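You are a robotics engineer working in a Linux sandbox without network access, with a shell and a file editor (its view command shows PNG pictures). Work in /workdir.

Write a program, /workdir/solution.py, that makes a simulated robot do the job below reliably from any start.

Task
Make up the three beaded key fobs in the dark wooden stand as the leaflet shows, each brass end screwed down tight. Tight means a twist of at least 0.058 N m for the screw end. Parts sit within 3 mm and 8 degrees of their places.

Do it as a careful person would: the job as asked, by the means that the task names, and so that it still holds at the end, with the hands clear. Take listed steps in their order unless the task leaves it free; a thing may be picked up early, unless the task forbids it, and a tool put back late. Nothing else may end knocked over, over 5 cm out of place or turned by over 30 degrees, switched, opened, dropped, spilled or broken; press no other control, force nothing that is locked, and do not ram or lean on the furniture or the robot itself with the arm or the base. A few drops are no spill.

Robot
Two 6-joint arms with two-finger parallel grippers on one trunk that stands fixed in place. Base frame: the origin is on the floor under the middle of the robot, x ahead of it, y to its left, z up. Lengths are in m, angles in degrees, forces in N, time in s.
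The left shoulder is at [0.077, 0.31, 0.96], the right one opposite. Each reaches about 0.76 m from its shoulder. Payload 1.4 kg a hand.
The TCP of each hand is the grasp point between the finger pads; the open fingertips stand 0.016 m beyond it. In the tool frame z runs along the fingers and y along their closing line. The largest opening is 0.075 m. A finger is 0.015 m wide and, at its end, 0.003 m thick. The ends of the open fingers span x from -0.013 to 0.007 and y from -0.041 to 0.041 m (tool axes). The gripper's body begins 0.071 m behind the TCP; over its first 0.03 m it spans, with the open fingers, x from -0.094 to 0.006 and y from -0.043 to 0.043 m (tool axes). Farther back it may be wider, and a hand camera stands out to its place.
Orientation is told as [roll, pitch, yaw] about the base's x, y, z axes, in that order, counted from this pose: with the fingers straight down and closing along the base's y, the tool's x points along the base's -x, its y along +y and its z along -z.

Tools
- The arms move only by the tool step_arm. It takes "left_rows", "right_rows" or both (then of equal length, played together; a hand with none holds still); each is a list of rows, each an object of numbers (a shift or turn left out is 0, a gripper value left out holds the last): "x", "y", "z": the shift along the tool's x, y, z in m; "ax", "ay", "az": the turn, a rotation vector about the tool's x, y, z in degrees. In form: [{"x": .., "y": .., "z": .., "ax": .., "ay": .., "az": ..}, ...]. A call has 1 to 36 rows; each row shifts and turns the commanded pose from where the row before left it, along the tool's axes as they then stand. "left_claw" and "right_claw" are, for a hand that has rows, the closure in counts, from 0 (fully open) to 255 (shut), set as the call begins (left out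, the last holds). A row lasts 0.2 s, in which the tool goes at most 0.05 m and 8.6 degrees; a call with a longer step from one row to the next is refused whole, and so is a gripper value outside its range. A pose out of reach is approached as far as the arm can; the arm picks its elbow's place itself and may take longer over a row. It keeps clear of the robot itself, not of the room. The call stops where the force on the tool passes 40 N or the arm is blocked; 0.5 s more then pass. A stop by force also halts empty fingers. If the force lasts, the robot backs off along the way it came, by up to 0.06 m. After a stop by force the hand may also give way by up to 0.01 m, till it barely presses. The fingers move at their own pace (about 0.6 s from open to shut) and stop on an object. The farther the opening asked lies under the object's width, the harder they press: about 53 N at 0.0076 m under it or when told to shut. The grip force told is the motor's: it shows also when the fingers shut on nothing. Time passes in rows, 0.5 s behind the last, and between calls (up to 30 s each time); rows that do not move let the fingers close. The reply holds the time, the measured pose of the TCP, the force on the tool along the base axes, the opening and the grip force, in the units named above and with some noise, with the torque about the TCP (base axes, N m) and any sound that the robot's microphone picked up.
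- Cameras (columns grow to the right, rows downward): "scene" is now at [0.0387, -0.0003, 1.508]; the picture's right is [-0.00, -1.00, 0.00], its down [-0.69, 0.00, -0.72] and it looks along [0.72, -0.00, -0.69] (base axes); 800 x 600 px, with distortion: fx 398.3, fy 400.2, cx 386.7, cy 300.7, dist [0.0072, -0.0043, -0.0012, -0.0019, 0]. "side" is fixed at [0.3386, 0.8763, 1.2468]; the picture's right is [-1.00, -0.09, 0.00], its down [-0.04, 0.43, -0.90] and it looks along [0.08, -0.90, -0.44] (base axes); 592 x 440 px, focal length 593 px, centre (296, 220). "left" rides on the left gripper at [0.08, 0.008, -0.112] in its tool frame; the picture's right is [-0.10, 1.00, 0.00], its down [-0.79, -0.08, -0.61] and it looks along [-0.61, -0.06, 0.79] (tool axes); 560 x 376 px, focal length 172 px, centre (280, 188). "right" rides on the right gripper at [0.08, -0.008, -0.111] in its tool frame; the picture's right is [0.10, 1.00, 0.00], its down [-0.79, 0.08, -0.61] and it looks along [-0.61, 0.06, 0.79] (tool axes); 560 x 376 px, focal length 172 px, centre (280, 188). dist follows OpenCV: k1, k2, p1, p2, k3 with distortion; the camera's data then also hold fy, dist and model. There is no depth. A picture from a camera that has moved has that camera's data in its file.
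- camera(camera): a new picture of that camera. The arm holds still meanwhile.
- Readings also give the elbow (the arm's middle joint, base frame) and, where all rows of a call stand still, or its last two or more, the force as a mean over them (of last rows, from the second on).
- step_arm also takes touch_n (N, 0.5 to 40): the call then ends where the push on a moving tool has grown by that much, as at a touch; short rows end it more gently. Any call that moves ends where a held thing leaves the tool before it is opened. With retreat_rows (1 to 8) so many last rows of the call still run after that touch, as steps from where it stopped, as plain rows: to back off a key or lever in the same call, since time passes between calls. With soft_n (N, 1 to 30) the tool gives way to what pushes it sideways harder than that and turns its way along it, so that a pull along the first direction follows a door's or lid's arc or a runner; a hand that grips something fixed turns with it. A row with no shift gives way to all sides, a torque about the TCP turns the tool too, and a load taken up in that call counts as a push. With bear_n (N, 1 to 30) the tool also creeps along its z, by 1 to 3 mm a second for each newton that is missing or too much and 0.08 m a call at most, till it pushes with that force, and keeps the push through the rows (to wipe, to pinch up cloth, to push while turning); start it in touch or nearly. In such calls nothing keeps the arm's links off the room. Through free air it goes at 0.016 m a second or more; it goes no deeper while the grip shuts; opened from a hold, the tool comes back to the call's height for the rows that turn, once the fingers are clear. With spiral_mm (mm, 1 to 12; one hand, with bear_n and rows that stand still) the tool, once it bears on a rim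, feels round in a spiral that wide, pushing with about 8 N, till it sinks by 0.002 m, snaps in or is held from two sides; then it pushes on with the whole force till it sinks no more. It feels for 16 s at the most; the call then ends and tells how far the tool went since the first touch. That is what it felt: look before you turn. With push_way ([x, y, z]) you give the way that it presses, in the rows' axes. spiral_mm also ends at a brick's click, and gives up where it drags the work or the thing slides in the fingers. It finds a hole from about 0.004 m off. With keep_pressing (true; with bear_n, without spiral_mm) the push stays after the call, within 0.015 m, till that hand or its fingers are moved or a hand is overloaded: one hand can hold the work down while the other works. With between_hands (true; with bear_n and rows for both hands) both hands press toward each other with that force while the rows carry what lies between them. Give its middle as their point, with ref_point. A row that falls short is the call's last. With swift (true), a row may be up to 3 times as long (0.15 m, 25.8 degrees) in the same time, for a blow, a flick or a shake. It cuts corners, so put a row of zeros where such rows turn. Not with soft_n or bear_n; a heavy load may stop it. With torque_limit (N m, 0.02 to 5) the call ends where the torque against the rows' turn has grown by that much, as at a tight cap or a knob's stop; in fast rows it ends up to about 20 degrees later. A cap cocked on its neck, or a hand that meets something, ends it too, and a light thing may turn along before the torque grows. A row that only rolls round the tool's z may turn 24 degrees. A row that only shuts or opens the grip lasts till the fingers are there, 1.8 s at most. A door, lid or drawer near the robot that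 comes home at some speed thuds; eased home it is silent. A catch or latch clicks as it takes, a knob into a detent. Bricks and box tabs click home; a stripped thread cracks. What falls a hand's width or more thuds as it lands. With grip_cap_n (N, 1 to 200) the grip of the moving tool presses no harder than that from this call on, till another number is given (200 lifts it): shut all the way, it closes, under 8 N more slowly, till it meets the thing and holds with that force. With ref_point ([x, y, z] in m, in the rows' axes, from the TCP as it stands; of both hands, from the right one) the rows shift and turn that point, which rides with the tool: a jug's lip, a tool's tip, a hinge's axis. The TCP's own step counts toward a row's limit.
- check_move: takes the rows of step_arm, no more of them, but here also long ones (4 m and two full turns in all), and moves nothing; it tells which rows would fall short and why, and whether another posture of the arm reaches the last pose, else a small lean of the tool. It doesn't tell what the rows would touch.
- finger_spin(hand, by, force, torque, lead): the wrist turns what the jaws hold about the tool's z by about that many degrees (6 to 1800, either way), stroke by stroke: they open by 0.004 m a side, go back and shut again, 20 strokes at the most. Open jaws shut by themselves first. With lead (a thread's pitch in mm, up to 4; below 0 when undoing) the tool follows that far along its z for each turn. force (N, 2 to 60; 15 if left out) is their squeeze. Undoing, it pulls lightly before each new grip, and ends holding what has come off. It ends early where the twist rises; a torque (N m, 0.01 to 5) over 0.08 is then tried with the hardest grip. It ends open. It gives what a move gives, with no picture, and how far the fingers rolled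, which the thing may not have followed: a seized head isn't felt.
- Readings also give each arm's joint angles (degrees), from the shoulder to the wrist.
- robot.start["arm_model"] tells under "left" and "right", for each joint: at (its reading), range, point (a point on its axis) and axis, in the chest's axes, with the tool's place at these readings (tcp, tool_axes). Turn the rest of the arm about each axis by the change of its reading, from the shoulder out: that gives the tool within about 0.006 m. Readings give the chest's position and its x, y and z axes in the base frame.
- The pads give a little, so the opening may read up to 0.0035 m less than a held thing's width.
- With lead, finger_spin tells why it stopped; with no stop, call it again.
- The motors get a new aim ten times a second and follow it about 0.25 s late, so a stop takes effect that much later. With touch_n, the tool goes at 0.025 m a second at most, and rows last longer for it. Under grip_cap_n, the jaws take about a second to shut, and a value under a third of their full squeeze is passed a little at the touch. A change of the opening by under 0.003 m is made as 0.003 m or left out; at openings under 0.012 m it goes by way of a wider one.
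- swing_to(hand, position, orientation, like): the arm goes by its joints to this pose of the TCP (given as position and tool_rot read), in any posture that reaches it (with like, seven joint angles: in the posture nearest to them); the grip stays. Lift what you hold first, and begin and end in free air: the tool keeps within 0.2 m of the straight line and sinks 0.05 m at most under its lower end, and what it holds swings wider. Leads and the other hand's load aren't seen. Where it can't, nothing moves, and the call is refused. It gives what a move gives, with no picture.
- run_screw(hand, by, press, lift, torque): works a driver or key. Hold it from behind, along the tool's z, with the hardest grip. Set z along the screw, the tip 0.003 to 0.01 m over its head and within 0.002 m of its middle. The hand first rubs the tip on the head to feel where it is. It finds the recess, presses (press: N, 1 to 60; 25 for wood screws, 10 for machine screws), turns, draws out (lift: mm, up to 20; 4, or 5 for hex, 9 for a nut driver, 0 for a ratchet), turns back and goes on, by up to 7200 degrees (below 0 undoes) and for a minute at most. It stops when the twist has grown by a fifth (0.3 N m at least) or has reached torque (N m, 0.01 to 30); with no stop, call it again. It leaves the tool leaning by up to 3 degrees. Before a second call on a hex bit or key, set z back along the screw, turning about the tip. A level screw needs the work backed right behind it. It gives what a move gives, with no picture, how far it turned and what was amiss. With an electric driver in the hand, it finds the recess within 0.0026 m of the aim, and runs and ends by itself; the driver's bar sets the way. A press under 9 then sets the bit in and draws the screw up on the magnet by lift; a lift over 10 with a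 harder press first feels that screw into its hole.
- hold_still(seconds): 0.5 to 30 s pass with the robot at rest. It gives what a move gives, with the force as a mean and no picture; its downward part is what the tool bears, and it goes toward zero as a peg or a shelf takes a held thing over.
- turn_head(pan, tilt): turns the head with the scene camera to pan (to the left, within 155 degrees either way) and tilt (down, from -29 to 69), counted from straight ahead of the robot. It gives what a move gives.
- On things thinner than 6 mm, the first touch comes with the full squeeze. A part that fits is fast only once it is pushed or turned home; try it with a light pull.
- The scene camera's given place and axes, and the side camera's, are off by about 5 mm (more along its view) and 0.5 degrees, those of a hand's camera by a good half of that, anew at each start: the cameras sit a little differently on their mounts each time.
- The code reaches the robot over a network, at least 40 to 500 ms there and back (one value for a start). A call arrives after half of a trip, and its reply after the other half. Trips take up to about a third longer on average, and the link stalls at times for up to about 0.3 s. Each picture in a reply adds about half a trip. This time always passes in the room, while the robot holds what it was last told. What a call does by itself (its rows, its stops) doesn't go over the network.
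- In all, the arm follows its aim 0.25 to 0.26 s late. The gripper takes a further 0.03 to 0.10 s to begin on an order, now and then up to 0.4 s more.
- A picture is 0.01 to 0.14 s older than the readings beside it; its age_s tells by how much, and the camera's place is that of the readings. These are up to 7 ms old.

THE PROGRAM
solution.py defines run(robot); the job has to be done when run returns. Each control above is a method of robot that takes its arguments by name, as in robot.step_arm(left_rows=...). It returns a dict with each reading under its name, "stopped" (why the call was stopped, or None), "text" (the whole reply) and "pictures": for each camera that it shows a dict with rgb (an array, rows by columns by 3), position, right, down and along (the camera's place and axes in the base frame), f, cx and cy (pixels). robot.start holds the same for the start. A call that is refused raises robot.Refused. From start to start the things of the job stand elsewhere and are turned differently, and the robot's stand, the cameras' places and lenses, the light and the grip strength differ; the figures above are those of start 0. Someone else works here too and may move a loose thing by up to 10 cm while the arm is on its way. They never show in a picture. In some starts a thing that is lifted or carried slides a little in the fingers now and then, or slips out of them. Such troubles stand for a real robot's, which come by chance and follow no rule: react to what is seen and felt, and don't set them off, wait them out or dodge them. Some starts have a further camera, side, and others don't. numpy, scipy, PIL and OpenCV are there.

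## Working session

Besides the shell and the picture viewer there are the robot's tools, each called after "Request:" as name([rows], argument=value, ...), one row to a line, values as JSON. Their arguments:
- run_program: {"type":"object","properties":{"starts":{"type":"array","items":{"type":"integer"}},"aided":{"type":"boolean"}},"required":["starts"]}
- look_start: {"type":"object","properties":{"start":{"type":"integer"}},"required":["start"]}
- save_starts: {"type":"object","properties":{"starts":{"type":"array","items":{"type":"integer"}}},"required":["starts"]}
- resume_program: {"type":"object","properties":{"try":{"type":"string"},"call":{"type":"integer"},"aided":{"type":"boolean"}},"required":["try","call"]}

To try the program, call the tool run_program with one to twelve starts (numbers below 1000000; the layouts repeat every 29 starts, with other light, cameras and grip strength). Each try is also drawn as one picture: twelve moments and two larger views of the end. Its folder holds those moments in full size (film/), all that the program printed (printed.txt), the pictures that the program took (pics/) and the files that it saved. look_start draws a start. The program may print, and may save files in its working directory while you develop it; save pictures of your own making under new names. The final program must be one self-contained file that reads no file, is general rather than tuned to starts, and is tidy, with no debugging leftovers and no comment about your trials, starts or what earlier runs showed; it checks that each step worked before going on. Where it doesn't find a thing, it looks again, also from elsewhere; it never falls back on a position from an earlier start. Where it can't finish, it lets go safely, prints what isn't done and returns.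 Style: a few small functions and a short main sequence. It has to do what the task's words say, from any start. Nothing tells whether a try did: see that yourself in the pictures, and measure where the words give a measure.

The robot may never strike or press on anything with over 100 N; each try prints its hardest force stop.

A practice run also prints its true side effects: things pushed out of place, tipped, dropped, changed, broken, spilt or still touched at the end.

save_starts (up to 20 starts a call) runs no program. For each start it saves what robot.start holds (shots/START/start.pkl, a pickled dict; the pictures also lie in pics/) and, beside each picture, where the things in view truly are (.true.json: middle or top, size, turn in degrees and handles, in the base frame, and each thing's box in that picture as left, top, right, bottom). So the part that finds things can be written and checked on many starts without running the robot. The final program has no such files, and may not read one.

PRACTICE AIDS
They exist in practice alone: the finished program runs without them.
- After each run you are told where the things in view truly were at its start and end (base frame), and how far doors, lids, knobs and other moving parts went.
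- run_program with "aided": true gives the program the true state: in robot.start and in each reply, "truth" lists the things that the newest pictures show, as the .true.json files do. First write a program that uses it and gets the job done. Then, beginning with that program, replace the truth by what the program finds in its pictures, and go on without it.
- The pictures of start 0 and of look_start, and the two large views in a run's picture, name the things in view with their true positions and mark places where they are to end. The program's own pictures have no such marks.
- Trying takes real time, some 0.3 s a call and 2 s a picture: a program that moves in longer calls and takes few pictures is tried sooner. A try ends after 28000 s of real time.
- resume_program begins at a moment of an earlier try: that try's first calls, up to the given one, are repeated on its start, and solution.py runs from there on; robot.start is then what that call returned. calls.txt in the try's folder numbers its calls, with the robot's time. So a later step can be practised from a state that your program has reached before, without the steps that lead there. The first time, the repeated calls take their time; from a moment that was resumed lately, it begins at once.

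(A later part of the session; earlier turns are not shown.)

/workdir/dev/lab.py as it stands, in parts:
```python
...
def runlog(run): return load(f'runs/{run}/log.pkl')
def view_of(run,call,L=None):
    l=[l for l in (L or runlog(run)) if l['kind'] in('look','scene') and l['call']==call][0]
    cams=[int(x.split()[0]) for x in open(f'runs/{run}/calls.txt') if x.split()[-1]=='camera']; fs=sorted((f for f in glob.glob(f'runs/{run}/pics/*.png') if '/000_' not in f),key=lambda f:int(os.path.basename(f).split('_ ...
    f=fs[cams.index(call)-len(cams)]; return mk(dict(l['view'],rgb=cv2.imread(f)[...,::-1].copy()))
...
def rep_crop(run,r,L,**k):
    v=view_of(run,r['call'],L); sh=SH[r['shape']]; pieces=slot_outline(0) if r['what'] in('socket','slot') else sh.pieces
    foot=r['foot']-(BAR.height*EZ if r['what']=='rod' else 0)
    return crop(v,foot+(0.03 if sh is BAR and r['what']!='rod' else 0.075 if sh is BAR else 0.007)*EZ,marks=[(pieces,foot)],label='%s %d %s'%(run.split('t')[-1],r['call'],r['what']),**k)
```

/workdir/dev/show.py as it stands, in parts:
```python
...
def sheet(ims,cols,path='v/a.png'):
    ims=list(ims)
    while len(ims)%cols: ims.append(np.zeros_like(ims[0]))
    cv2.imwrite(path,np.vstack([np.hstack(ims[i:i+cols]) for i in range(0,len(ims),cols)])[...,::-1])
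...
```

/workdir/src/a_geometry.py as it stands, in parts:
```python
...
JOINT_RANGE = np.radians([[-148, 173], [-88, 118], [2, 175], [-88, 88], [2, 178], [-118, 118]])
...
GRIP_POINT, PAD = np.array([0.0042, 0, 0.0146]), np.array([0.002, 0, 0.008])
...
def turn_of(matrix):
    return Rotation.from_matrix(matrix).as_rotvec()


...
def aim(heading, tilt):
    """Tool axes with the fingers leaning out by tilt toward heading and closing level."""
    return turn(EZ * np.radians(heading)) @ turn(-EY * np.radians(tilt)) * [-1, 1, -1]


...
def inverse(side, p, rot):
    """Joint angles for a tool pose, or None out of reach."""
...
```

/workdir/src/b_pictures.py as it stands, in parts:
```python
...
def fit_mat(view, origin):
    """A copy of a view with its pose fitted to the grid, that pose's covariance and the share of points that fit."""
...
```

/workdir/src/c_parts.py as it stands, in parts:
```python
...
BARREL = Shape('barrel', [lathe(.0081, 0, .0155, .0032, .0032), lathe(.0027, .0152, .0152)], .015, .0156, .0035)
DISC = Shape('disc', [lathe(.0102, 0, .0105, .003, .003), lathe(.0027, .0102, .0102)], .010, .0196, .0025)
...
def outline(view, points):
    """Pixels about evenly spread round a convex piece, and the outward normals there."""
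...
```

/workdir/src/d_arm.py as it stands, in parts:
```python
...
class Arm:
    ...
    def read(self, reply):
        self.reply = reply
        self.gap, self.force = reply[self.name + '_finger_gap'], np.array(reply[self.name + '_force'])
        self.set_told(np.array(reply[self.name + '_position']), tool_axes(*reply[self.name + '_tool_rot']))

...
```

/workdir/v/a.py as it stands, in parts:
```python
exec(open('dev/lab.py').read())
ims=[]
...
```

```bash
cd /workdir && for s in 8; do echo "#### $s"; awk '/===== bead 2 of fob 2/{f=1} f' runs/022_start$s/notes.txt | grep -v trace | cut -c1-220 | head -60; done;  awk '/===== bead 2 of fob 2/{f=1} /===== bead 2 of fob 3/{f=0} f' runs/022_start10/notes.txt | grep -v trace | cut -c1-220 | head -40
```

```text
#### 8
===== bead 2 of fob 2 t 517.8 354.2
call 370 offset [11.   1.8  0. ] 23
survey #374 holder (array([336.88, -54.5 ]), -1.6) yellow red black white orange brown purple blue white green yellow
plan left cost 0.0 [455.5 191.5 744.5] headings -18 -36 tilt 31 hold 0.0035 
  sight #377 barrel score 0.59 [2.4 1.4 0. ] truth white [-0.1  0.   0.1] tilt 0
  sight #379 barrel score 0.54 [2.3 1.4 0. ] truth white [-0.2  0.   0.1] tilt 0
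colour white barrel [ 0.11 -0.14  0.06] black 0.7846608
TROUBLE bead 2 of fob 2 that is no white barrel bead
===== bead 2 of fob 2 t 534.8 542.0
call 383 offset [11.   1.9  0. ] 29
survey #385 holder (array([337.06, -54.5 ]), -1.6) yellow red black white orange brown purple blue white green yellow
plan right cost 0.8 [ 547.  -323.   744.5] headings -12 30 tilt 25 hold 0.0035 
  sight #388 barrel score 0.49 [-8.5  0.7  0. ] truth white [-0.5 -0.2  0.1] tilt 0
  sight #390 barrel score 0.37 [-8.5  1.5  0. ] truth white [-0.5  0.6  0.1] tilt 0
TROUBLE bead 2 of fob 2 no barrel is where it was seen
===== bead 2 of fob 2 t 559.0 560.5
call 394 offset [11.   1.9  0. ] 35
survey #396 holder (array([335.11, -58.76]), -1.6) yellow red black white brown orange purple blue white green yellow
plan left cost 0.0 [454.  187.  744.5] headings -18 -36 tilt 31 hold 0.0035 
  sight #399 barrel score 0.59 [3.9 6.2 0. ] truth white [-0.1  0.3  0.1] tilt 0
  sight #401 barrel score 0.53 [3.6 6.3 0. ] truth white [-0.5  0.4  0.1] tilt 0
colour white barrel [ 0.11 -0.14  0.07] black 0.80234736
TROUBLE bead 2 of fob 2 that is no white barrel bead
===== bead 2 of fob 2 t 571.5 578.8
call 405 offset [11.1  1.9  0. ] 41
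survey #407 holder (array([339.06, -52.84]), -1.6) yellow red black white orange brown purple blue white green yellow
plan right cost 0.7 [ 550.  -321.5  744.5] headings -12 30 tilt 25 hold 0.0035 
  sight #410 barrel score 0.49 [-11.1  -0.8   0. ] truth white [-0.2 -0.2  0.1] tilt 0
  sight #412 barrel score 0.37 [-11.4   0.6   0. ] truth white [-0.5  1.2  0.1] tilt 0
TROUBLE bead 2 of fob 2 no barrel is where it was seen
===== bead 2 of fob 2 t 596.2 597.7
call 416 offset [11.1  1.9  0. ] 41
survey #418 holder (array([336.77, -54.51]), -1.6) yellow red black white orange brown purple blue white green yellow
plan left cost 0.0 [488.5 259.  744.5] headings -6 -36 tilt 31 hold 0.0035 
  sight #421 barrel score 0.84 [1.7 0.4 0. ] truth brown [0.1 0.5 0.1] tilt 0
  sight #423 barrel score 0.86 [1.8 0.4 0. ] truth brown [0.2 0.5 0.1] tilt 0
colour white barrel [ 0.37 -0.3  -0.7 ] brown 0.751056
TROUBLE bead 2 of fob 2 that is no white barrel bead
===== bead 2 of fob 2 t 608.5 615.7
call 427 offset [11.1  1.9  0. ] 41
survey #429 holder (array([336.69, -54.51]), -1.2) yellow red black white orange brown purple blue white green yellow
plan left cost 0.0 [439.  241.  744.5] headings -6 -36 tilt 31 hold 0.0035 
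  sight #432 barrel score 0.75 [0.2 1.2 0. ] truth black [-2.9  0.3  0.1] tilt 0
  sight #434 barrel score 0.78 [0.2 1.5 0. ] truth black [-2.9  0.6  0.1] tilt 0
colour white barrel [ 0.09 -0.07 -0.76] black 1.1561517
TROUBLE bead 2 of fob 2 that is no white barrel bead
===== bead 2 of fob 2 t 369.3 241.5
call 331 offset [3.  7.9 0. ] 25
survey #335 holder (array([371.58, -56.96]), -14.8) yellow red black white orange purple brown white blue green yellow purple
plan right cost 0.1 [431.  141.5 744.5] headings 48 24 tilt 31 hold 0.0035 
  sight #338 barrel score 0.55 [-1.3  3.3  0. ] truth white [-0.3 -0.1  0.1] tilt 0
  sight #340 barrel score 0.53 [-1.4  2.9  0. ] truth white [-0.4 -0.5  0.1] tilt 0
colour white barrel [ 0.04 -0.03 -0.01] black 0.77936995
TROUBLE bead 2 of fob 2 that is no white barrel bead
===== bead 2 of fob 2 t 393.2 394.4
call 344 offset [2.95 7.9  0.  ] 30
survey #346 holder (array([371.84, -57.01]), -15.1) yellow red black white orange purple brown white blue green yellow purple
plan right cost 1.5 [ 506.  -371.5  744.5] headings -24 24 tilt 25 hold 0.0035 
  sight #349 barrel score 0.47 [-2.3 -4.4  0. ] truth white [-0.2  0.2  0.1] tilt 0
  sight #351 barrel score 0.41 [-4.3 -5.4  0. ] truth white [-2.2 -0.7  0.1] tilt 0
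colour white barrel [ 0.05 -0.02  0.49] white 1.3059653
TROUBLE bead 2 of fob 2 that is no white barrel bead
===== bead 2 of fob 2 t 408.0 409.2
call 355 offset [2.9 7.8 0. ] 35
survey #357 holder (array([373.42, -59.6 ]), -14.9) yellow red black white orange purple brown white blue green yellow purple
plan right cost 0.1 [432.5 138.5 744.5] headings 48 24 tilt 31 hold 0.0035 
  sight #360 barrel score 0.54 [-3.   6.2  0. ] truth white [-0.4 -0.1  0.1] tilt 0
  sight #362 barrel score 0.52 [-2.9  6.2  0. ] truth white [-0.3 -0.2  0.1] tilt 0
colour white barrel [ 0.04 -0.02  0.03] white 0.75649303
held [ 5.56  0.   16.39] aside 0.6504 gap 0.016
  in hand #373 barrel score 0.78 [0.  0.9 0.1] truth white [ 0.5 -0.6 -0.3] tilt 1
  in hand #375 barrel score 0.74 [0. 0. 0.] truth white [-0.2 -0.7 -0.5] tilt 0
release [0.48 0.52 5.15] 0.016
  confirm #387 barrel score 0.65 [0.  0.1 1.4] truth white [-0.6  0.3 -1. ] tilt 0
BEAD OK white True [0.01 0.02 0.  ] black 1.6128
  confirm #389 barrel score 0.69 [ 0.  -0.2  1. ] truth white [-0.6  0.3 -1. ] tilt 0
BEAD OK white True [0.02 0.01 0.14] white 1.2329
```

```bash
cd /workdir && grep -h "^colour" runs/02[12]_*/notes.txt | sed 's/[][]/ /g' | awk '{print $2,$3,$4,$5,$6,$7,substr($8,1,4)}' | sort | awk '{k=$1" "$2; a[k]=a[k]" ("$3","$4","$5")"} END{for(k in a) print k, a[k]}' | sort | cut -c1-700; echo; grep -h "BEAD OK" runs/022_*/notes.txt | sed 's/[][]/ /g' | awk '{k=$3; if($3!=$8 || $4!="True") print $3,$4,$5,$6,$7,$8,substr($9,1,4)}' | sort | head -60; grep -h "BEAD OK" runs/022_*/notes.txt | wc -l;  grep -h "BAR OK\|END OK\|^total" runs/022_*/notes.txt | sort | uniq -c
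```

```text
black disc  (0.06,-0.03,-0.41) (0.06,-0.05,-0.6) (0.06,-0.05,-0.72) (0.06,-0.05,-0.83) (0.07,-0.03,-0.34) (0.07,-0.03,-0.46) (0.07,-0.04,-0.36) (0.07,-0.04,-0.51) (0.07,-0.04,-0.73) (0.07,-0.04,-0.79) (0.07,-0.05,-0.66) (0.07,-0.05,-0.74) (0.07,-0.06,-0.38) (0.07,-0.06,-0.45) (0.07,-0.06,-0.65) (0.08,-0.04,-0.53) (0.08,-0.05,-0.56) (0.08,-0.05,-0.65) (0.08,-0.06,-0.53) (0.08,-0.06,-0.65) (0.08,-0.06,-0.67) (0.09,-0.08,-0.8) (0.09,-0.09,-0.78) (1.01,-0.08,-0.65)
blue barrel  (-0.1,0.42,-0.9) (-0.13,0.41,-0.99) (-0.14,0.42,-0.68) (-0.14,0.45,-0.87) (-0.14,0.48,-0.9) (-0.15,0.44,-0.81) (-0.15,0.48,-0.96) (-0.16,0.47,-0.68) (-0.21,0.6,-0.67) (-0.22,0.64,-0.6) (-0.23,0.59,-0.48) (-0.23,0.6,-0.7) (-0.24,0.6,-0.67) (-0.26,0.66,-0.56) (-0.27,0.66,-0.72) (-0.27,0.67,-0.42) (-0.28,0.68,-0.44) (-0.29,0.69,-0.5) (-0.31,0.69,-0.47) (-0.31,0.72,-0.56) (-0.32,0.7,-0.46) (-0.32,0.71,-0.52) (-0.33,0.75,-0.53)
brown barrel  (0.33,-0.3,-0.71) (0.35,-0.31,-1.12) (0.36,-0.26,-0.87) (0.36,-0.33,-0.71) (0.36,-0.34,-0.6) (0.37,-0.32,-0.62) (0.37,-0.37,-0.59) (0.38,-0.29,-1.3) (0.39,-0.25,-1.22) (0.39,-0.26,-1.2) (0.39,-0.28,-1.23) (0.39,-0.33,-0.77) (0.39,-0.34,-0.67) (0.39,-0.35,-0.75) (0.42,-0.37,-0.76)
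green barrel  (-0.18,-0.5,-1.04) (-0.19,-0.5,-0.97) (-0.19,-0.53,-1.06) (-0.2,-0.51,-1.11) (-0.21,-0.52,-1.06) (-0.21,-0.56,-0.99) (-0.24,-0.5,-0.95) (-0.24,-0.55,-0.81) (-0.26,-0.55,-0.91) (-0.27,-0.54,-0.91) (-0.28,-0.52,-0.87) (-0.28,-0.58,-0.78) (-0.29,-0.57,-1.) (-0.3,-0.51,-0.76) (-0.32,-0.5,-0.9) (-0.32,-0.57,-0.75) (-0.33,-0.59,-0.72) (-0.34,-0.58,-0.92) (-0.34,-0.59,-0.76) (-0.36,-0.59,-0.71) (-0.39,-0.6,-0.65) (-0.41,-0.62,-0.59) (-0.43,-0.57,-0.63) (-0.46,-0.63,-0.69) (-0.55,-0.62,-1.21)
orange barrel  (0.94,-0.38,-0.93) (0.94,-0.41,-0.76) (0.96,-0.43,-0.78) (0.98,-0.44,-0.71) (0.98,-0.44,-0.76) (0.98,-0.45,-0.66) (0.99,-0.45,-0.57) (1.,-0.42,-0.95) (1.,-0.45,-0.64) (1.,-0.49,-0.63) (1.01,-0.46,-0.63) (1.02,-0.48,-0.65) (1.02,-0.5,-0.7) (1.03,-0.47,-0.42) (1.03,-0.52,-0.48) (1.03,-0.53,-0.6) (1.04,-0.43,-0.81) (1.05,-0.51,-0.54) (1.06,-0.52,-0.6) (1.06,-0.52,-0.71) (1.07,-0.47,-0.66) (1.07,-0.56,-0.54) (1.09,-0.51,-0.76) (1.22,-0.65,-0.75) (1.23,-0.66,-0.79) (1.23,-0.75,-0.86)
red barrel  (0.85,-0.17,-1.04) (0.86,-0.06,-0.82) (0.86,-0.1,-0.86) (0.89,-0.1,-0.71) (0.89,-0.1,-0.87) (0.89,-0.11,-0.88) (0.91,-0.16,-0.88) (0.94,-0.08,-0.79) (0.94,-0.1,-0.72) (0.98,-0.1,-0.8) (0.99,-0.08,-0.61)
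white barrel  (0.02,-0.,0.18) (0.02,-0.02,0.18) (0.02,0.01,0.1) (0.04,-0.02,0.03) (0.04,-0.02,0.23) (0.04,-0.03,-0.01) (0.04,-0.05,0.15) (0.05,-0.02,0.21) (0.05,-0.02,0.49) (0.05,-0.03,0.34) (0.05,-0.06,0.12) (0.06,-0.05,0.1) (0.09,-0.07,-0.76) (0.11,-0.14,0.06) (0.11,-0.14,0.07) (0.11,-0.14,0.09) (0.37,-0.3,-0.7)
white disc  (0.03,-0.,0.55) (0.03,-0.04,0.73) (0.03,0.,0.68) (0.04,-0.02,0.5) (0.04,-0.02,0.52) (0.05,-0.02,0.61) (0.05,-0.03,0.7) (0.05,-0.03,0.72) (0.05,-0.05,0.57) (0.06,-0.06,0.45) (0.09,-0.08,0.51) (0.09,-0.09,0.33) (0.09,-0.1,0.46)
yellow barrel  (0.21,-1.21,-0.32) (0.22,-1.31,-0.17) (0.23,-1.27,-0.21) (0.24,-1.16,-0.3) (0.24,-1.23,-0.21) (0.24,-1.38,-0.11) (0.25,-1.3,-0.08) (0.26,-1.25,-0.18) (0.32,-1.17,-0.59) (0.33,-1.15,-0.6) (0.33,-1.2,-0.26)

green False -0.44 -0.87 -1.08 green 3.89
green False -0.46 -0.79 -1.23 green 3.84
white False 0.04 -0.04 0.19 white 0.91
white True 0.01 0.02 0. black 1.61
white True 0.04 -0.01 0.01 black 1.45
white True 0.05 -0.03 -0.04 black 1.55
190
     24 BAR OK True
     30 END OK True
      1 total 2130.0027 2
      1 total 2134.0965 2
      1 total 2141.2996 2
      1 total 2143.9915 2
      1 total 2151.4143 2
      1 total 2160.6733 2
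      1 total 2163.558 2
      1 total 2183.9019 2
      1 total 2184.4899 2
      1 total 2185.4775 2
      1 total 2188.0282 2
      1 total 2201.9559 2
      1 total 2216.9064 2
      1 total 2328.0359 2
      1 total 2475.3635 2
```

```bash
cd /workdir && cat > /tmp/v1.py <<'E'
exec(open('dev/lab.py').read())
ims=[]
for run,calls in (('022_start6',(761,772,864)),('022_start10',(724,739))):
    L=runlog(run)
    for r in L:
        if r['kind']=='report' and r['call'] in calls: ims.append(rep_crop(run,r,L,w=50,h=50,k=3))
for run,calls in (('022_start8',(377,379,388,390)),('022_start10',(338,349,351))):
    L=runlog(run)
    for r in L:
        if r['kind']=='report' and r['call'] in calls: ims.append(rep_crop(run,r,L,w=50,h=50,k=3))
sheet(ims,4)
E
OMP_NUM_THREADS=1 python3 /tmp/v1.py; cat dev/show.py
```

```text
import sys,pickle,cv2,numpy as np
def load(path):
    out=[]
    with open(path,'rb') as f:
        while True:
            try: out.append(pickle.load(f))
            except EOFError: return out
def sheet(ims,cols,path='v/a.png'):
    ims=list(ims)
    while len(ims)%cols: ims.append(np.zeros_like(ims[0]))
    cv2.imwrite(path,np.vstack([np.hstack(ims[i:i+cols]) for i in range(0,len(ims),cols)])[...,::-1])
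def crop(l,w=70,h=55,k=4,c=None,label=''):
    c=(280,165) if c is None else c
    im=cv2.getRectSubPix(l['view']['rgb'],(2*w,2*h),(float(round(c[0]))+.5,float(round(c[1]))+.5))[::-1,::-1]
    im=cv2.resize(im,None,fx=k,fy=k,interpolation=cv2.INTER_CUBIC)
    cv2.putText(im,label+' '+l['name'][0]+' '+l['tag'],(3,14),0,0.5,(255,255,0),1); return im
if __name__=='__main__':
    L=load(sys.argv[1]+'/log.pkl'); idx=eval(sys.argv[2]); w,h,k,cols=eval(sys.argv[3]) if len(sys.argv)>3 else (70,55,3,4)
    sheet([crop(L[i],w,h,k,label=str(i%len(L))) for i in idx if i<len(L)],cols)
```

View /workdir/v/a.png

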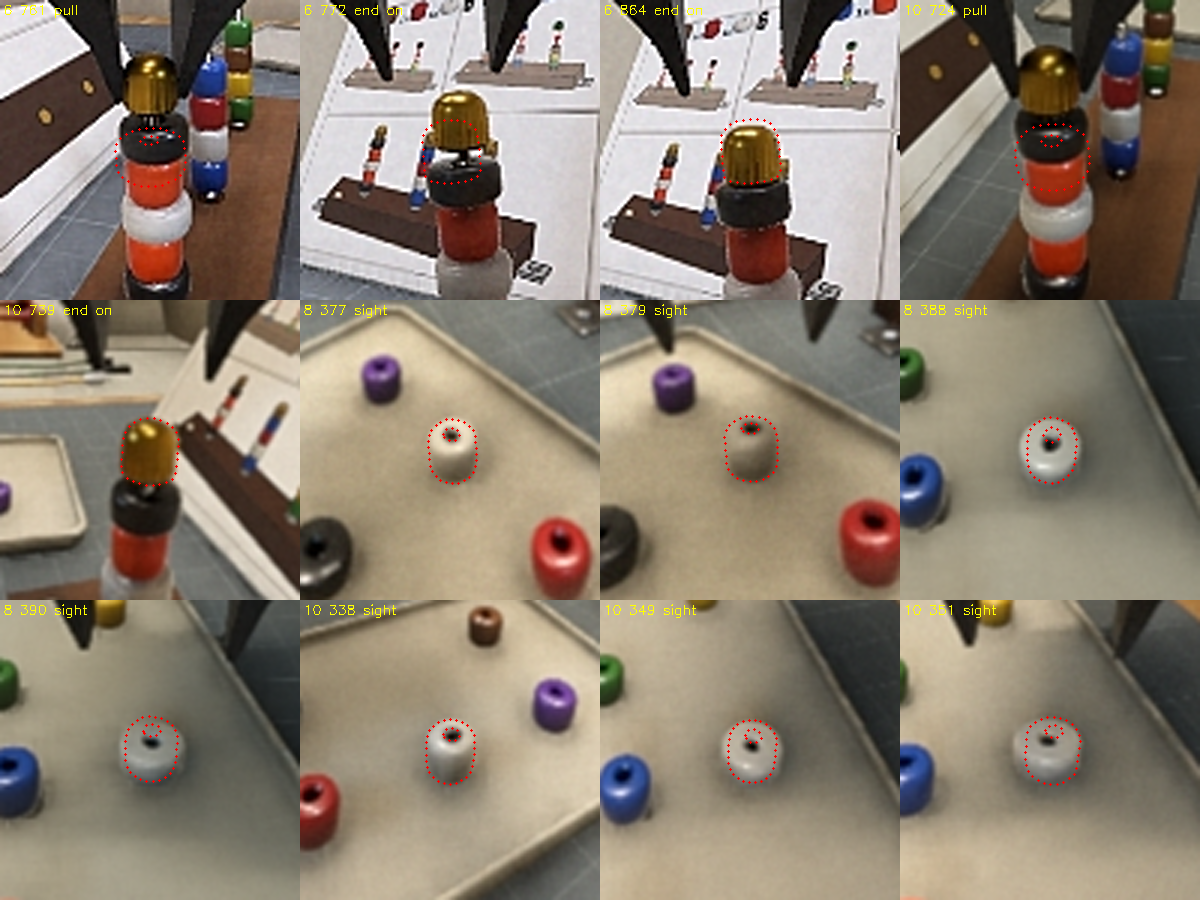

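```bash
cd /workdir && cat > /tmp/v1.py <<'E'
exec(open('dev/lab.py').read())
ims=[]
for run,calls,off in (('022_start6',(768,770,772,860,862,864),(4.5,-2.4,0)),('022_start10',(735,737,739),(2.9,7.9,0))):
    L=runlog(run)
    for l in L:
        if l['kind']=='look' and l['call'] in calls:
            v=view_of(run,l['call'],L); im=v.rgb.copy(); im=cv2.resize(im,None,fx=2,fy=2,interpolation=cv2.INTER_CUBIC)
            for t in v.truth:
                if t['name']!='bead bar':
                    sh=DISC if 'disc' in t['name'] else BARREL
                    for e in outline(v,np.r_[t['centre'][:2],t['foot_top_z'][0]]+np.array(off)/1000+sh.pieces[0])[0][::3]: cv2.circle(im,tuple(np.round(e*2+.5).astype(int).tolist()),1,(0,255,0),-1)
            print(run,l['call'],np.degrees(l['q']).round(0),l['fit'][0].round(2),l['fit'][1].round(0),l['fit'][2].round(1),l['fit'][3],[round(t['foot_top_z'][0],4) for t in v.truth if t['name']=='bead bar'])
            ims.append(np.ascontiguousarray(im[::-1,::-1][230:700,330:790]))
sheet(ims,3)
E
OMP_NUM_THREADS=1 python3 /tmp/v1.py; sed -n 764,800p runs/022_start6/calls.txt | tr '\n' ';'
```

```text
022_start6 768 [ 17.  45.  78.   5.  49. -30.] 0.79 6.0 [-0.2 -0.1 -0.2  0.1 -1.3 -0.5] True [0.748, 0.748, 0.748]
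022_start6 770 [ 29.  40.  93. -13. 100.   8.] 0.59 2.0 [ 0.1  0.1  0.   0.3 -0.6 -0.5] True [0.748, 0.748, 0.748]
022_start6 772 [ 38.  67.  33.  53. 143.  63.] 0.42 46.0 [-0.6  1.   0.7 -0.5 -2.2  3.2] False [0.748, 0.748, 0.748]
022_start6 860 [ 17.  46.  78.   5.  49. -30.] 0.8 3.0 [-0.1 -0.1 -0.1  0.4 -0.7 -0. ] True [0.748, 0.748, 0.748]
022_start6 862 [ 29.  40.  94. -13. 100.   8.] 0.61 2.0 [ 0.1  0.1  0.1  0.3 -1.1 -0.1] True [0.748, 0.748, 0.748]
022_start6 864 [ 38.  67.  35.  51. 142.  63.] 0.66 4.0 [-0.1  0.2  0.3 -0.1 -0.7  0.9] True [0.748, 0.748, 0.748]
022_start10 735 [ 41.  65.  32.  79. 130.  85.] 0.74 5.0 [-0.2 -0.1  0.   1.1 -1.2 -0.2] True [0.748, 0.748, 0.748]
022_start10 737 [ 36.  35.  91.  16. 105.  20.] 0.76 1.0 [ 0.   0.1  0.1 -0.   0.4  0.2] True [0.748, 0.748, 0.748]
022_start10 739 [ 26.  35.  88.  21.  63. -31.] 0.71 5.0 [-0.2 -0.1 -0.1 -0.7  1.5  0.4] True [0.748, 0.748, 0.748]
764 911.7 s step_arm;765 913.2 s step_arm;766 916.0 s step_arm;767 918.3 s step_arm;768 918.4 s camera;769 920.8 s step_arm;770 920.9 s camera;771 924.1 s step_arm;772 924.2 s camera;773 926.3 s step_arm;774 927.6 s step_arm;775 928.4 s step_arm;776 929.2 s step_arm;777 930.2 s step_arm;778 939.4 s step_arm;779 944.4 s step_arm;780 953.3 s step_arm;781 958.4 s step_arm;782 959.2 s step_arm;783 960.1 s step_arm;784 961.1 s step_arm;785 969.8 s step_arm;786 974.9 s step_arm;787 984.5 s step_arm;788 989.5 s step_arm;789 990.4 s step_arm;790 998.6 s step_arm;791 1003.6 s step_arm;792 1012.7 s step_arm;793 1017.8 s step_arm;794 1018.6 s step_arm;795 1019.6 s step_arm;796 1020.5 s step_arm;797 1021.3 s step_arm;798 1022.1 s step_arm;799 1031.7 s step_arm;800 1036.9 s step_arm;
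```

View /workdir/v/a.png

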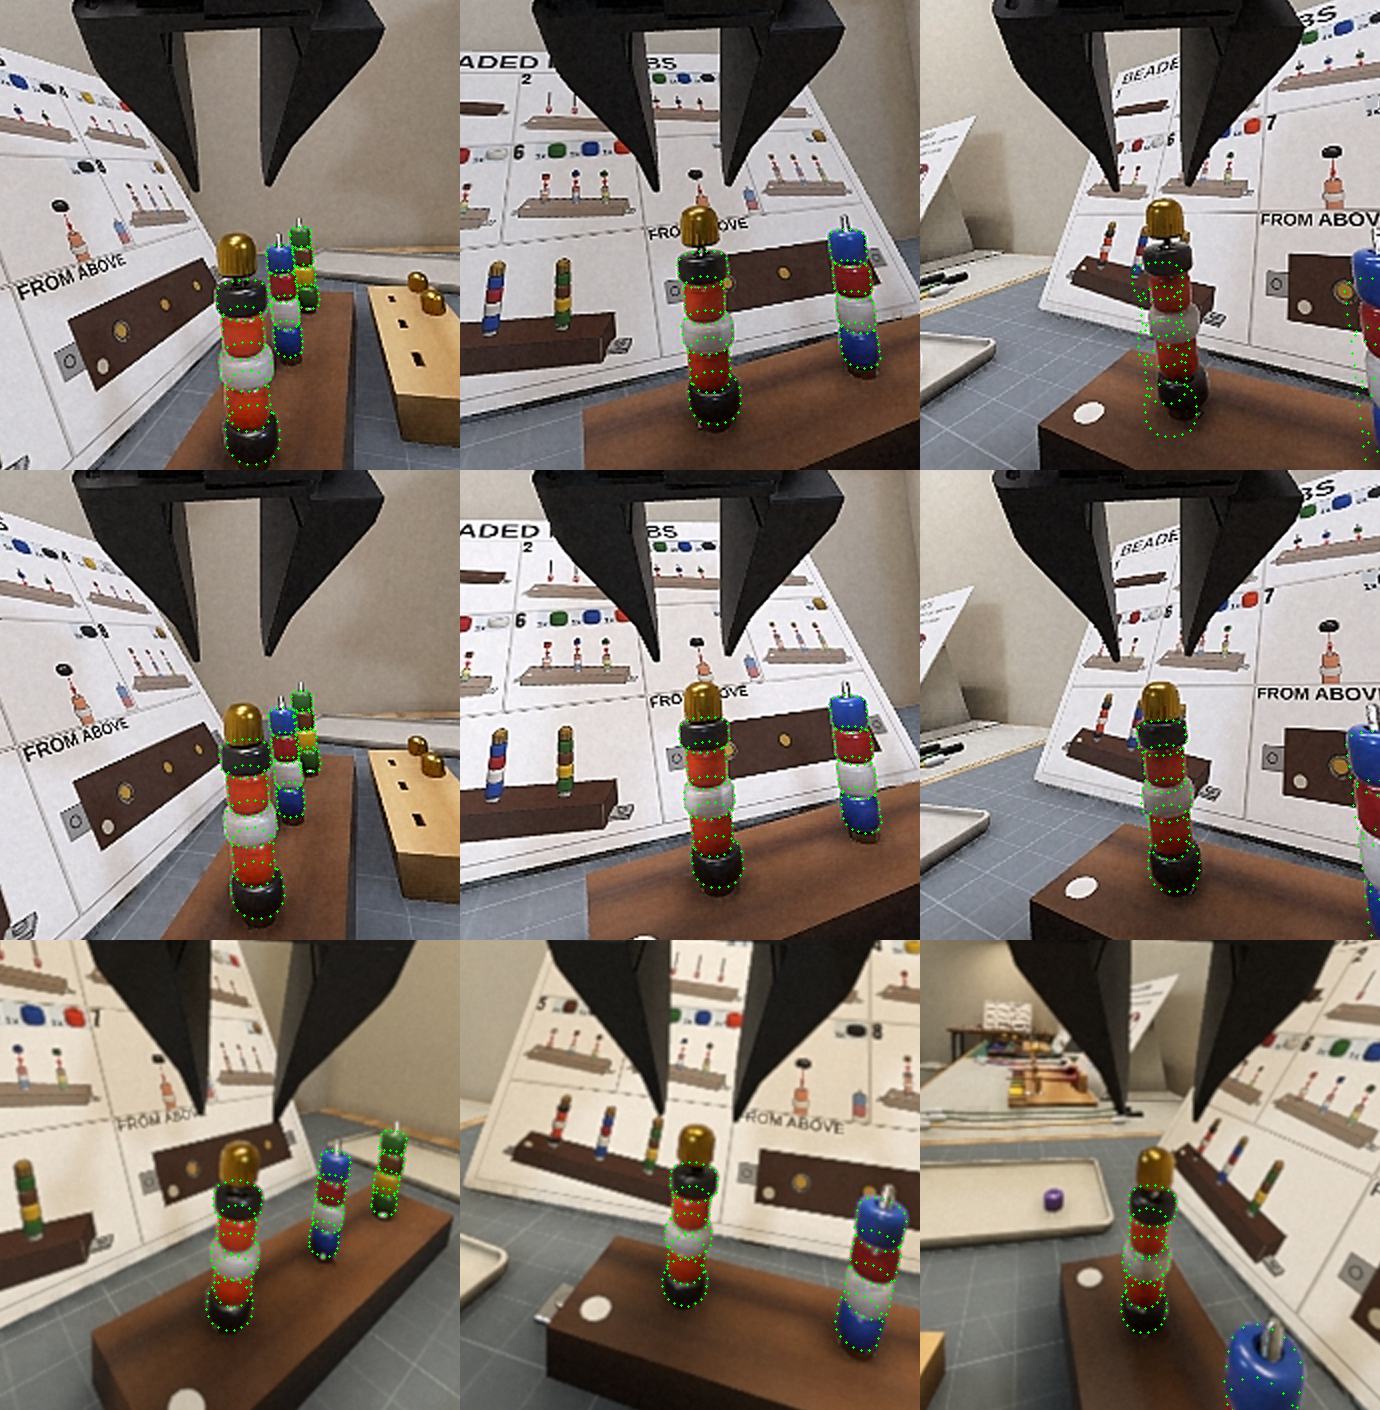

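```bash
cd /workdir && grep -B2 -A0 "TROUBLE tight" runs/022_start6/notes.txt | grep "^stroke" | cut -c1-120; echo; cat > /tmp/s.py <<'E'
import re,glob,numpy as np
np.set_printoptions(precision=1,suppress=True,linewidth=200)
for f in sorted(glob.glob('runs/022_*/notes.txt')):
    cur=None;out=[]
    for l in open(f):
        if l.startswith('strokes'): cur=(l.strip(),[]); out.append(cur)
        elif l.startswith('stroke '):
            a=re.findall(r'\[([^\]]*)\]',l); cur[1].append([float(x) for x in a[0].split()+a[1].split()]+[float(l.split('gap')[1].split()[0])*1000])
    for h,s in out[:3]:
        if s: s=np.array(s); print(f[9:16],h,len(s),'here rms',np.sqrt((s[:,:3]**2).mean(0)),'max',np.abs(s[:,:3]).max(0),'after z',s[:,5].min(),s[:,5].max(),'gap',s[:,6].min().round(1),s[:,6].max().round(1))
E
python3 /tmp/s.py; grep -h NOFIT runs/022_*/notes.txt | wc -l; grep -h NOFIT runs/022_*/notes.txt | cut -c1-100 | head -30; grep -h "^fingers" runs/022_*/notes.txt | tr '\n' ' '
```

```text
stroke [0.28 0.31 1.28] [3.84 0.8  7.37] gap 0.0 by -0.1247 [0.01, 0.02, 0.02] 
stroke [0.65 0.08 0.34] [0.91 1.15 1.28] gap 0.0146 by 1.5937 [-0.1, -0.11, 0.02] 
stroke [-2.06  2.44 -6.95] [ 0.37  1.14 -5.99] gap 0.0192 by 101.0597 [0.01, -0.1, 0.16] 
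stroke [ 0.45 -0.23  0.91] [-0.1   1.18 -2.14] gap 0.0149 by 1.9599 [-0.06, -0.09, 0.02] 
stroke [ 0.2  -0.06 -0.77] [ 2.41 -1.95  5.83] gap 0.0 by 101.8486 [0.0, -0.08, 0.06] 
stroke [ 0.36 -0.06 -0.63] [-0.84  0.63 -0.88] gap 0.0149 by 4.828 [-0.02, -0.07, 0.03] 
stroke [ 1.57 -0.71  3.6 ] [ 0.59 -0.86  7.94] gap 0.0 by 101.9214 [-0.02, -0.04, 0.07] 
stroke [ 1.28  0.87 -0.6 ] [4.41 1.13 6.76] gap 0.0 by -0.4817 [-0.03, 0.01, -0.02] 
stroke [-0.41  0.33  0.81] [4.23 0.63 8.47] gap 0.0 by -0.4035 [0.03, 0.0, 0.01] 

start10 strokes right 42 66 -45 1 here rms [0.3 0.5 0.3] max [0.3 0.5 0.3] after z -1.53 -1.53 gap 19.1 19.1
start11 strokes left 58 30 -66 25 here rms [0.6 0.5 1. ] max [1.8 1.1 3.6] after z -1.95 1.6 gap 14.9 15.1
start11 strokes left 58 15 -66 29 here rms [0.7 0.6 0.8] max [2.2 1.1 2.7] after z -6.19 4.86 gap 14.3 15.4
start11 strokes right 58 66 -30 25 here rms [0.6 0.6 1.1] max [1.3 1.3 3.1] after z -4.26 3.24 gap 14.9 15.1
start12 strokes right 46 66 -45 22 here rms [0.6 0.6 0.7] max [1.2 1.2 1.3] after z -1.49 2.1 gap 14.8 15.2
start12 strokes right 34 66 -63 19 here rms [0.6 0.7 0.7] max [1.1 1.2 1.2] after z -2.21 2.59 gap 14.8 15.2
start12 strokes right 34 66 -66 18 here rms [0.6 0.5 0.7] max [1.2 1.1 1.2] after z -3.01 1.03 gap 14.8 15.2
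start3/ strokes left 54 42 -66 22 here rms [0.6 0.6 1. ] max [1.2 1.  2.6] after z -1.78 6.33 gap 15.0 15.0
start3/ strokes left 54 27 -66 30 here rms [0.6 0.6 0.9] max [1.2 1.2 3.1] after z -3.93 3.46 gap 15.0 15.6
start3/ strokes right 58 66 -39 25 here rms [0.6 0.5 0.8] max [1.2 1.  2. ] after z -3.8 0.15 gap 15.0 15.6
start4/ strokes left 58 33 -66 24 here rms [0.7 0.7 1.4] max [1.7 1.3 4.7] after z -3.0 5.26 gap 14.8 15.1
start4/ strokes right 58 66 -36 24 here rms [0.6 0.6 0.7] max [1.3 1.2 1.3] after z -2.52 2.41 gap 14.8 15.3
start4/ strokes right 54 66 -48 21 here rms [0.5 0.6 0.6] max [1.2 1.1 1.1] after z -2.14 2.96 gap 14.8 15.1
start6/ strokes left 58 36 -66 21 here rms [0.8 0.6 2. ] max [2.7 1.3 8.5] after z -1.91 7.37 gap 0.0 14.9
start6/ strokes left 58 36 -66 14 here rms [0.8 0.7 1.9] max [2.1 2.4 7. ] after z -5.99 1.81 gap 14.6 19.2
start6/ strokes left 58 36 -66 5 here rms [0.6 0.2 0.7] max [1.  0.3 0.9] after z -2.44 5.83 gap 0.0 14.9
start9/ strokes right 58 66 -36 23 here rms [0.5 0.6 0.6] max [0.9 1.2 1.2] after z -2.0 0.69 gap 15.0 15.1
start9/ strokes right 54 66 -51 21 here rms [0.5 0.6 0.6] max [1.2 1.1 1.2] after z -2.47 1.74 gap 15.0 15.1
start9/ strokes right 34 66 -63 19 here rms [0.4 0.6 0.6] max [0.9 1.2 1.1] after z -2.16 1.85 gap 15.0 15.5
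12
  NOFIT #486 right share 0.53 odds 46 [-0.74 -0.27 -0.07 -2.59 -0.21  2.56]
  NOFIT #502 right share 0.52 odds 52 [ 0.27 -1.31  0.25 -1.72 -0.63 -2.91]
  NOFIT #504 right share 0.56 odds 53 [-0.66 -0.32 -0.01 -2.37  0.29  2.93]
  NOFIT #962 right share 0.56 odds 58 [-0.78 -0.32 -0.1  -2.59  0.4   3.69]
  NOFIT #964 right share 0.55 odds 40 [-0.53 -0.44 -0.01 -1.98  0.11  2.07]
  NOFIT #496 left share 0.60 odds 54 [-0.73  0.21 -0.02  0.46  0.66 -4.69]
  NOFIT #223 right share 0.58 odds 107 [ 0.99  0.14  0.26  2.85 -0.21 -5.72]
  NOFIT #607 right share 0.58 odds 70 [ 0.67  0.19  0.03  1.88 -0.02 -4.96]
  NOFIT #742 left share 0.39 odds 5 [-0.12  0.1  -0.02  1.49  0.65  1.14]
  NOFIT #397 left share 0.52 odds 88 [ 1.08  0.38 -0.44  0.61 -0.4   2.18]
  NOFIT #772 left share 0.42 odds 46 [-0.61  1.04  0.69 -0.48 -2.23  3.23]
  NOFIT #937 left share 0.50 odds 122 [-0.92  0.94  0.47 -3.67 -1.92  5.44]
fingers right [-1.58 -1.37 -0.87] fingers left [-0.39 -0.24  0.13] fingers right [0.11 1.21 2.65] fingers left [ 0.05  1.59 -0.36] fingers right [-0.21 -0.03  1.16] fingers left [ 2.4  -0.79  0.74] fingers right [-0.96  0.2  -0.22] fingers left [-0.68  1.01 -0.27] fingers right [0.2  0.13 1.29] fingers left [0.42 1.23 1.6 ] fingers right [0.98 0.16 0.65] fingers left [0.47 0.08 0.66] fingers right [ 0.05 -0.82  1.26] fingers left [ 0.54 -0.29  0.81] fingers right [-0.06  0.31  1.31] fingers left [-0.24  1.3  -0.39] 
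```

```bash
cd /workdir && cat > /tmp/s2.py <<'E'
exec(open('dev/lab.py').read())
# joint comfort of strokes for all stand places
for x in (0.5,0.55,0.6,0.65):
  for y in (0.085,0.035,0.01,-0.04,-0.09,-0.165):
    s=''
    for lim in (32,45,52,60):
      best=(0,)
      for side in (1,-1):
        for tilt in range(28,71,3):
            ok=[]
            for h in range(-75,76,3):
                rot=aim(h,tilt); q=inverse(side,np.array([x,y,0.838])-rot@PAD,rot)
                if q is not None and q[2]>np.radians(lim) and min((q-JOINT_RANGE[:,0]).min(),(JOINT_RANGE[:,1]-q).min())>0.07 and tilt<=58: ok.append(h)
            if ok and ok[-1]-ok[0]>best[0]: best=(ok[-1]-ok[0],'LR'[side<0],tilt,ok[0],ok[-1])
      s+=' | %d: %s'%(lim,' '.join(map(str,best)))
    print(x,y,s)
E
OMP_NUM_THREADS=1 python3 /tmp/s2.py
```

```text
0.5 0.085  | 32: 147 L 28 -75 72 | 45: 141 L 28 -75 66 | 52: 135 L 28 -75 60 | 60: 126 L 28 -75 51
0.5 0.035  | 32: 129 L 28 -75 54 | 45: 123 L 37 -75 48 | 52: 120 L 43 -75 45 | 60: 117 L 55 -75 42
0.5 0.01  | 32: 120 L 34 -75 45 | 45: 117 L 46 -75 42 | 52: 114 L 49 -75 39 | 60: 111 L 52 -75 36
0.5 -0.04  | 32: 132 R 28 -57 75 | 45: 123 R 28 -48 75 | 52: 120 R 37 -45 75 | 60: 117 R 46 -42 75
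0.5 -0.09  | 32: 147 R 28 -72 75 | 45: 144 R 28 -69 75 | 52: 138 R 28 -63 75 | 60: 129 R 31 -54 75
0.5 -0.165  | 32: 150 R 28 -75 75 | 45: 150 R 28 -75 75 | 52: 150 R 28 -75 75 | 60: 150 R 28 -75 75
0.55 0.085  | 32: 126 L 34 -75 51 | 45: 123 L 43 -75 48 | 52: 123 L 58 -75 48 | 60: 120 L 58 -75 45
0.55 0.035  | 32: 117 L 49 -75 42 | 45: 114 L 52 -75 39 | 52: 111 L 52 -75 36 | 60: 108 L 55 -75 33
0.55 0.01  | 32: 114 L 58 -75 39 | 45: 108 L 52 -75 33 | 52: 108 L 58 -75 33 | 60: 105 L 58 -75 30
0.55 -0.04  | 32: 117 R 46 -42 75 | 45: 114 R 49 -39 75 | 52: 114 R 58 -39 75 | 60: 111 R 58 -36 75
0.55 -0.09  | 32: 129 R 40 -54 75 | 45: 126 R 52 -51 75 | 52: 123 R 52 -48 75 | 60: 120 R 55 -45 75
0.55 -0.165  | 32: 147 R 28 -72 75 | 45: 141 R 31 -66 75 | 52: 135 R 31 -60 75 | 60: 132 R 43 -57 75
0.6 0.085  | 32: 120 L 58 -75 45 | 45: 117 L 58 -75 42 | 52: 114 L 58 -75 39 | 60: 108 L 55 -75 33
0.6 0.035  | 32: 108 L 55 -75 33 | 45: 105 L 55 -75 30 | 52: 102 L 55 -75 27 | 60: 99 L 58 -75 24
0.6 0.01  | 32: 105 L 58 -75 30 | 45: 102 L 58 -75 27 | 52: 99 L 58 -75 24 | 60: 93 L 58 -75 18
0.6 -0.04  | 32: 111 R 58 -36 75 | 45: 108 R 58 -33 75 | 52: 105 R 58 -30 75 | 60: 99 R 55 -24 75
0.6 -0.09  | 32: 120 R 55 -45 75 | 45: 117 R 58 -42 75 | 52: 114 R 55 -39 75 | 60: 111 R 58 -36 75
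0.6 -0.165  | 32: 132 R 52 -57 75 | 45: 129 R 52 -54 75 | 52: 126 R 52 -51 75 | 60: 123 R 55 -48 75
0.65 0.085  | 32: 105 L 58 -72 33 | 45: 99 L 58 -69 30 | 52: 93 L 58 -66 27 | 60: 81 L 58 -60 21
0.65 0.035  | 32: 96 L 58 -72 24 | 45: 84 L 58 -66 18 | 52: 78 L 58 -63 15 | 60: 66 L 58 -57 9
0.65 0.01  | 32: 87 L 58 -69 18 | 45: 75 L 58 -63 12 | 52: 66 L 58 -60 6 | 60: 51 L 58 -51 0
0.65 -0.04  | 32: 96 R 58 -24 72 | 45: 87 R 58 -21 66 | 52: 78 R 58 -15 63 | 60: 66 R 58 -9 57
0.65 -0.09  | 32: 105 R 55 -33 72 | 45: 99 R 58 -30 69 | 52: 93 R 58 -27 66 | 60: 81 R 58 -21 60
0.65 -0.165  | 32: 120 R 58 -48 72 | 45: 111 R 58 -42 69 | 52: 105 R 58 -39 66 | 60: 99 R 58 -36 63
```

```bash
cd /workdir && for f in runs/021_*/notes.txt; do echo "# $f"; grep "^strokes\|TROUBLE tight\|^total\|^fingers" $f | cut -c1-100 | head -14;  grep -B3 "TROUBLE tight" $f | grep "^stroke " | head -6| cut -c1-110; done; grep -n "def tighten" -A32 runs/021_start0/solution.py | grep -n "centre\|foot" 
```

```text
# runs/021_start0/notes.txt
fingers right [ 0.03 -0.05  0.77]
fingers left [-0.55 -0.69  0.54]
strokes left (54, np.int64(42), np.int64(-66))
total 2202.4865 2
strokes right (54, np.int64(66), np.int64(-27))
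total 2225.0608 2
strokes right (50, np.int64(66), np.int64(-42))
TROUBLE tightening brass end 3 the brass end is not between the fingers
strokes right (50, np.int64(66), np.int64(-42))
TROUBLE tightening brass end 3 a place is out of reach
strokes right (50, np.int64(66), np.int64(-42))
TROUBLE tightening brass end 3 a place is out of reach
strokes right (50, np.int64(66), np.int64(-42))
TROUBLE tightening brass end 3 a place is out of reach
stroke [-0.34  0.13  0.05] [ 2.44 -2.86  0.67] gap 0.0008 by 108.1632 [-0.02, -0.03, -0.01]
# runs/021_start1/notes.txt
fingers right [-0.08  0.09  0.57]
fingers left [0.77 1.24 1.91]
# runs/021_start13/notes.txt
fingers right [-0.    0.12 -0.83]
fingers left [-1.13 -1.46 -0.19]
# runs/021_start2/notes.txt
fingers right [-0.23 -0.71  0.77]
fingers left [0.82 0.72 0.93]
# runs/021_start5/notes.txt
fingers right [ 0.94 -0.06  1.95]
fingers left [ 1.1  -0.59  0.63]
strokes left (42, np.int64(54), np.int64(-66))
TROUBLE tightening brass end 1 the brass end is not between the fingers
strokes left (42, np.int64(54), np.int64(-66))
TROUBLE tightening brass end 1 the brass end is not between the fingers
strokes left (42, np.int64(54), np.int64(-66))
TROUBLE tightening brass end 1 the brass end is not between the fingers
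strokes left (42, np.int64(54), np.int64(-66))
TROUBLE tightening brass end 1 the brass end is not between the fingers
strokes left (42, np.int64(54), np.int64(-66))
TROUBLE tightening brass end 1 the brass end is not between the fingers
stroke [ 0.   -0.16  1.1 ] [-0.6  -1.14  3.65] gap 0.0 by 119.7043 [-0.03, -0.01, 0.05]
stroke [-0.14  0.81  1.24] [ 0.07 -1.06  1.18] gap 0.0149 by 119.9383 [0.04, 0.02, 0.1]
stroke [-0.21 -0.86 -0.7 ] [-0.39  0.09  0.01] gap 0.0149 by 119.4355 [0.02, 0.04, 0.04]
stroke [ 0.68 -1.31  2.3 ] [ 0.19 -0.22  5.42] gap 0.0 by 119.9471 [0.0, -0.07, 0.09]
stroke [ 0.19 -1.7   2.92] [-0.    0.03  3.28] gap 0.0 by 119.5494 [-0.06, -0.02, 0.01]
stroke [ 0.52 -0.15 -0.71] [-1.13  0.23 -0.31] gap 0.0149 by 119.9013 [-0.04, 0.0, 0.07]
# runs/021_start7/notes.txt
fingers right [-0.54 -0.73  0.39]
fingers left [-0.94 -1.28 -0.52]
strokes right (42, np.int64(66), np.int64(-48))
total 2232.9957 2
strokes right (34, np.int64(66), np.int64(-66))
total 2187.5571 2
strokes right (34, np.int64(66), np.int64(-66))
total 2168.2401 2
3:1040-    centre = bench.tip(fob) + (END.hold - 0.002) * EZ
4:1041-    (_, strokes), arm = max(((plan_strokes(bench, arm, centre), arm) for arm in bench.arms), key=lambda item: item[0][0])
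12:1049-    arm.travel(GRIP_POINT, centre, rot, claw=AJAR)
13:1050-    arm.bring(GRIP_POINT, centre + 0.02 * EZ, rot, step=0.012)
15:1052-    arm.bring(GRIP_POINT, centre, rot, step=0.005)
18:1055-        turned = stroke(arm, centre - min(total / 2100, 1) * 0.0045 * EZ, tilt, start, end, torque_limit=0.08)
21:1058-    stroke(arm, centre - 0.0045 * EZ, tilt, (start + end) / 2 + 15, (start + end) / 2 - 15)
30:1067-    plan = cheapest(plan_carry(bench, arm, foot, bench.tip(fob), END.hold) for arm in bench.arms for foot in feet)
```

```bash
cd /workdir && cat > /tmp/s3.py <<'E'
exec(open('dev/lab.py').read())
for run in sorted(glob.glob('runs/022_*')):
    run=run[5:]; L=runlog(run); org=[l for l in L if l['kind']=='store'][-1]['bench']['origin']
    for l in L:
        if l['kind']=='look' and l['call']>60 and not l['fit'][3]:
            v=view_of(run,l['call'],L); s=''; f=v
            for k in range(3):
                f=fit_mat(f,org); s+=' | %.2f %s'%(f.share,np.r_[np.degrees(turn_of(f.rot@v.rot.T)),(f.at-v.at)*1000].round(1))
            print(run[4:],l['call'],np.degrees(l['q']).round(0),s)
E
OMP_NUM_THREADS=1 python3 /tmp/s3.py; grep -h -A1 "^STOPPED" runs/022_start{3,4,9,11,12}/notes.txt | grep "^stroke" | awk '{for(i=1;i<=NF;i++) if($i=="by") printf "%.0f ", $(i+1)}'; echo; grep -h -A1 "^total" runs/022_*/notes.txt | grep "^stroke" | sed 's/.*gap/gap/'
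```

```text
start11 486 [27. 65. 36. 31. 88. -1.]  | 0.53 [-0.7 -0.3 -0.1 -2.5 -0.4  2.7] | 0.54 [-0.9 -0.3 -0.2 -3.  -0.3  3.5] | 0.54 [-0.9 -0.3 -0.2 -3.1 -0.3  3.8]
start11 502 [27. 66. 46. 20. 88. -0.]  | 0.52 [ 0.6 -1.1  0.1 -1.1  0.1 -4. ] | 0.49 [ 0.7 -1.1  0.  -1.3  0.2 -4.2] | 0.47 [ 0.8 -1.2 -0.2 -1.9  0.4 -4.8]
start11 504 [27. 65. 39. 26. 88. -0.]  | 0.56 [-0.3 -0.1 -0.1 -1.8  1.1  1.8] | 0.56 [-0.4 -0.1 -0.2 -2.1  1.2  2.3] | 0.56 [-0.4 -0.1 -0.2 -2.1  1.2  2.3]
start11 962 [28. 64. 38. 30. 88. -1.]  | 0.56 [-0.8 -0.3 -0.1 -2.6  0.4  3.7] | 0.58 [-1.  -0.3 -0.3 -3.3  0.6  5. ] | 0.58 [-1.  -0.2 -0.3 -3.3  0.7  5.2]
start11 964 [27. 63. 43. 25. 88. -1.]  | 0.55 [-0.5 -0.4 -0.  -2.   0.1  2.1] | 0.57 [-0.7 -0.4 -0.2 -2.6  0.3  3. ] | 0.57 [-0.7 -0.4 -0.2 -2.7  0.4  3.3]
start12 496 [47. 55. 49. 29. 90.  4.]  | 0.60 [-0.3  0.1 -0.2  0.8  0.9 -1.4] | 0.60 [-0.3  0.1 -0.2  0.9  1.  -1.5] | 0.60 [-0.3  0.1 -0.2  0.9  1.  -1.5]
start3 223 [29. 55. 57. 26. 88.  1.]  | 0.58 [ 0.5 -0.   0.4  2.  -0.2 -2.6] | 0.58 [ 0.5 -0.1  0.5  2.3 -0.4 -3. ] | 0.58 [ 0.5 -0.1  0.5  2.3 -0.4 -3.1]
start3 607 [29. 55. 55. 28. 88.  1.]  | 0.58 [ 0.7  0.2  0.   1.8  0.  -5.1] | 0.58 [ 0.7  0.2  0.1  2.2 -0.1 -5.6] | 0.58 [ 0.8  0.2  0.2  2.3 -0.1 -5.7]
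start4 742 [ 37.  66.  37.  48. 142.  55.]  | 0.39 [-0.1  0.1 -0.   1.4  0.6  1.1] | 0.38 [-0.1  0.1 -0.   1.4  0.6  1.2] | 0.38 [-0.1  0.1 -0.   1.4  0.6  1.2]
start6 397 [32. 55. 52. 26. 90.  3.]  | 0.52 [ 1.1  0.4 -0.5  0.5 -0.6  2.3] | 0.53 [ 1.1  0.4 -0.5  0.6 -0.5  2.7] | 0.53 [ 1.1  0.4 -0.5  0.6 -0.5  2.8]
start6 772 [ 38.  67.  33.  53. 143.  63.]  | 0.42 [-0.6  1.   0.7 -0.1 -2.4  3.2] | 0.52 [-0.8  1.5  1.3 -0.7 -3.9  5.4] | 0.53 [-0.8  1.6  1.4 -0.2 -4.7  5.9]
start6 937 [ 38.  68.  34.  53. 143.  63.]  | 0.50 [-0.9  0.9  0.4 -3.3 -2.1  5.3] | 0.51 [-0.9  1.2  0.6 -2.5 -3.3  6.3] | 0.52 [-0.9  1.3  0.7 -2.  -3.8  6.7]
45 5 13 15 3 7 28 5 32 47 4 6 8 53 5 77 3 3 10 62 6 40 8 64 3 16 4 15 8 39 6 112 5 
gap 0.0151 by 29.7424 [-0.03, -0.09, 0.11] 
gap 0.0149 by 29.7241 [-0.07, -0.06, 0.11] 
gap 0.0149 by 29.3122 [0.02, -0.04, 0.22] 
gap 0.015 by 29.1875 [-0.05, -0.05, 0.18] 
gap 0.0148 by 29.3356 [0.04, -0.04, 0.17] 
gap 0.0148 by 30.0271 [0.03, -0.04, 0.11] 
gap 0.015 by 29.1553 [-0.02, -0.06, 0.18] 
gap 0.015 by 29.4572 [0.02, 0.02, 0.18] 
gap 0.015 by 29.1414 [0.07, -0.08, 0.23] 
gap 0.015 by 29.5533 [-0.06, 0.01, 0.09] 
gap 0.015 by 29.0128 [0.03, -0.05, 0.18] 
gap 0.015 by 29.0617 [0.01, -0.03, 0.23] 
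gap 0.015 by 28.6517 [0.03, -0.01, 0.17] 
gap 0.0151 by 28.9023 [0.05, 0.07, 0.15] 
gap 0.0153 by 29.5276 [0.04, -0.05, 0.14] 
```

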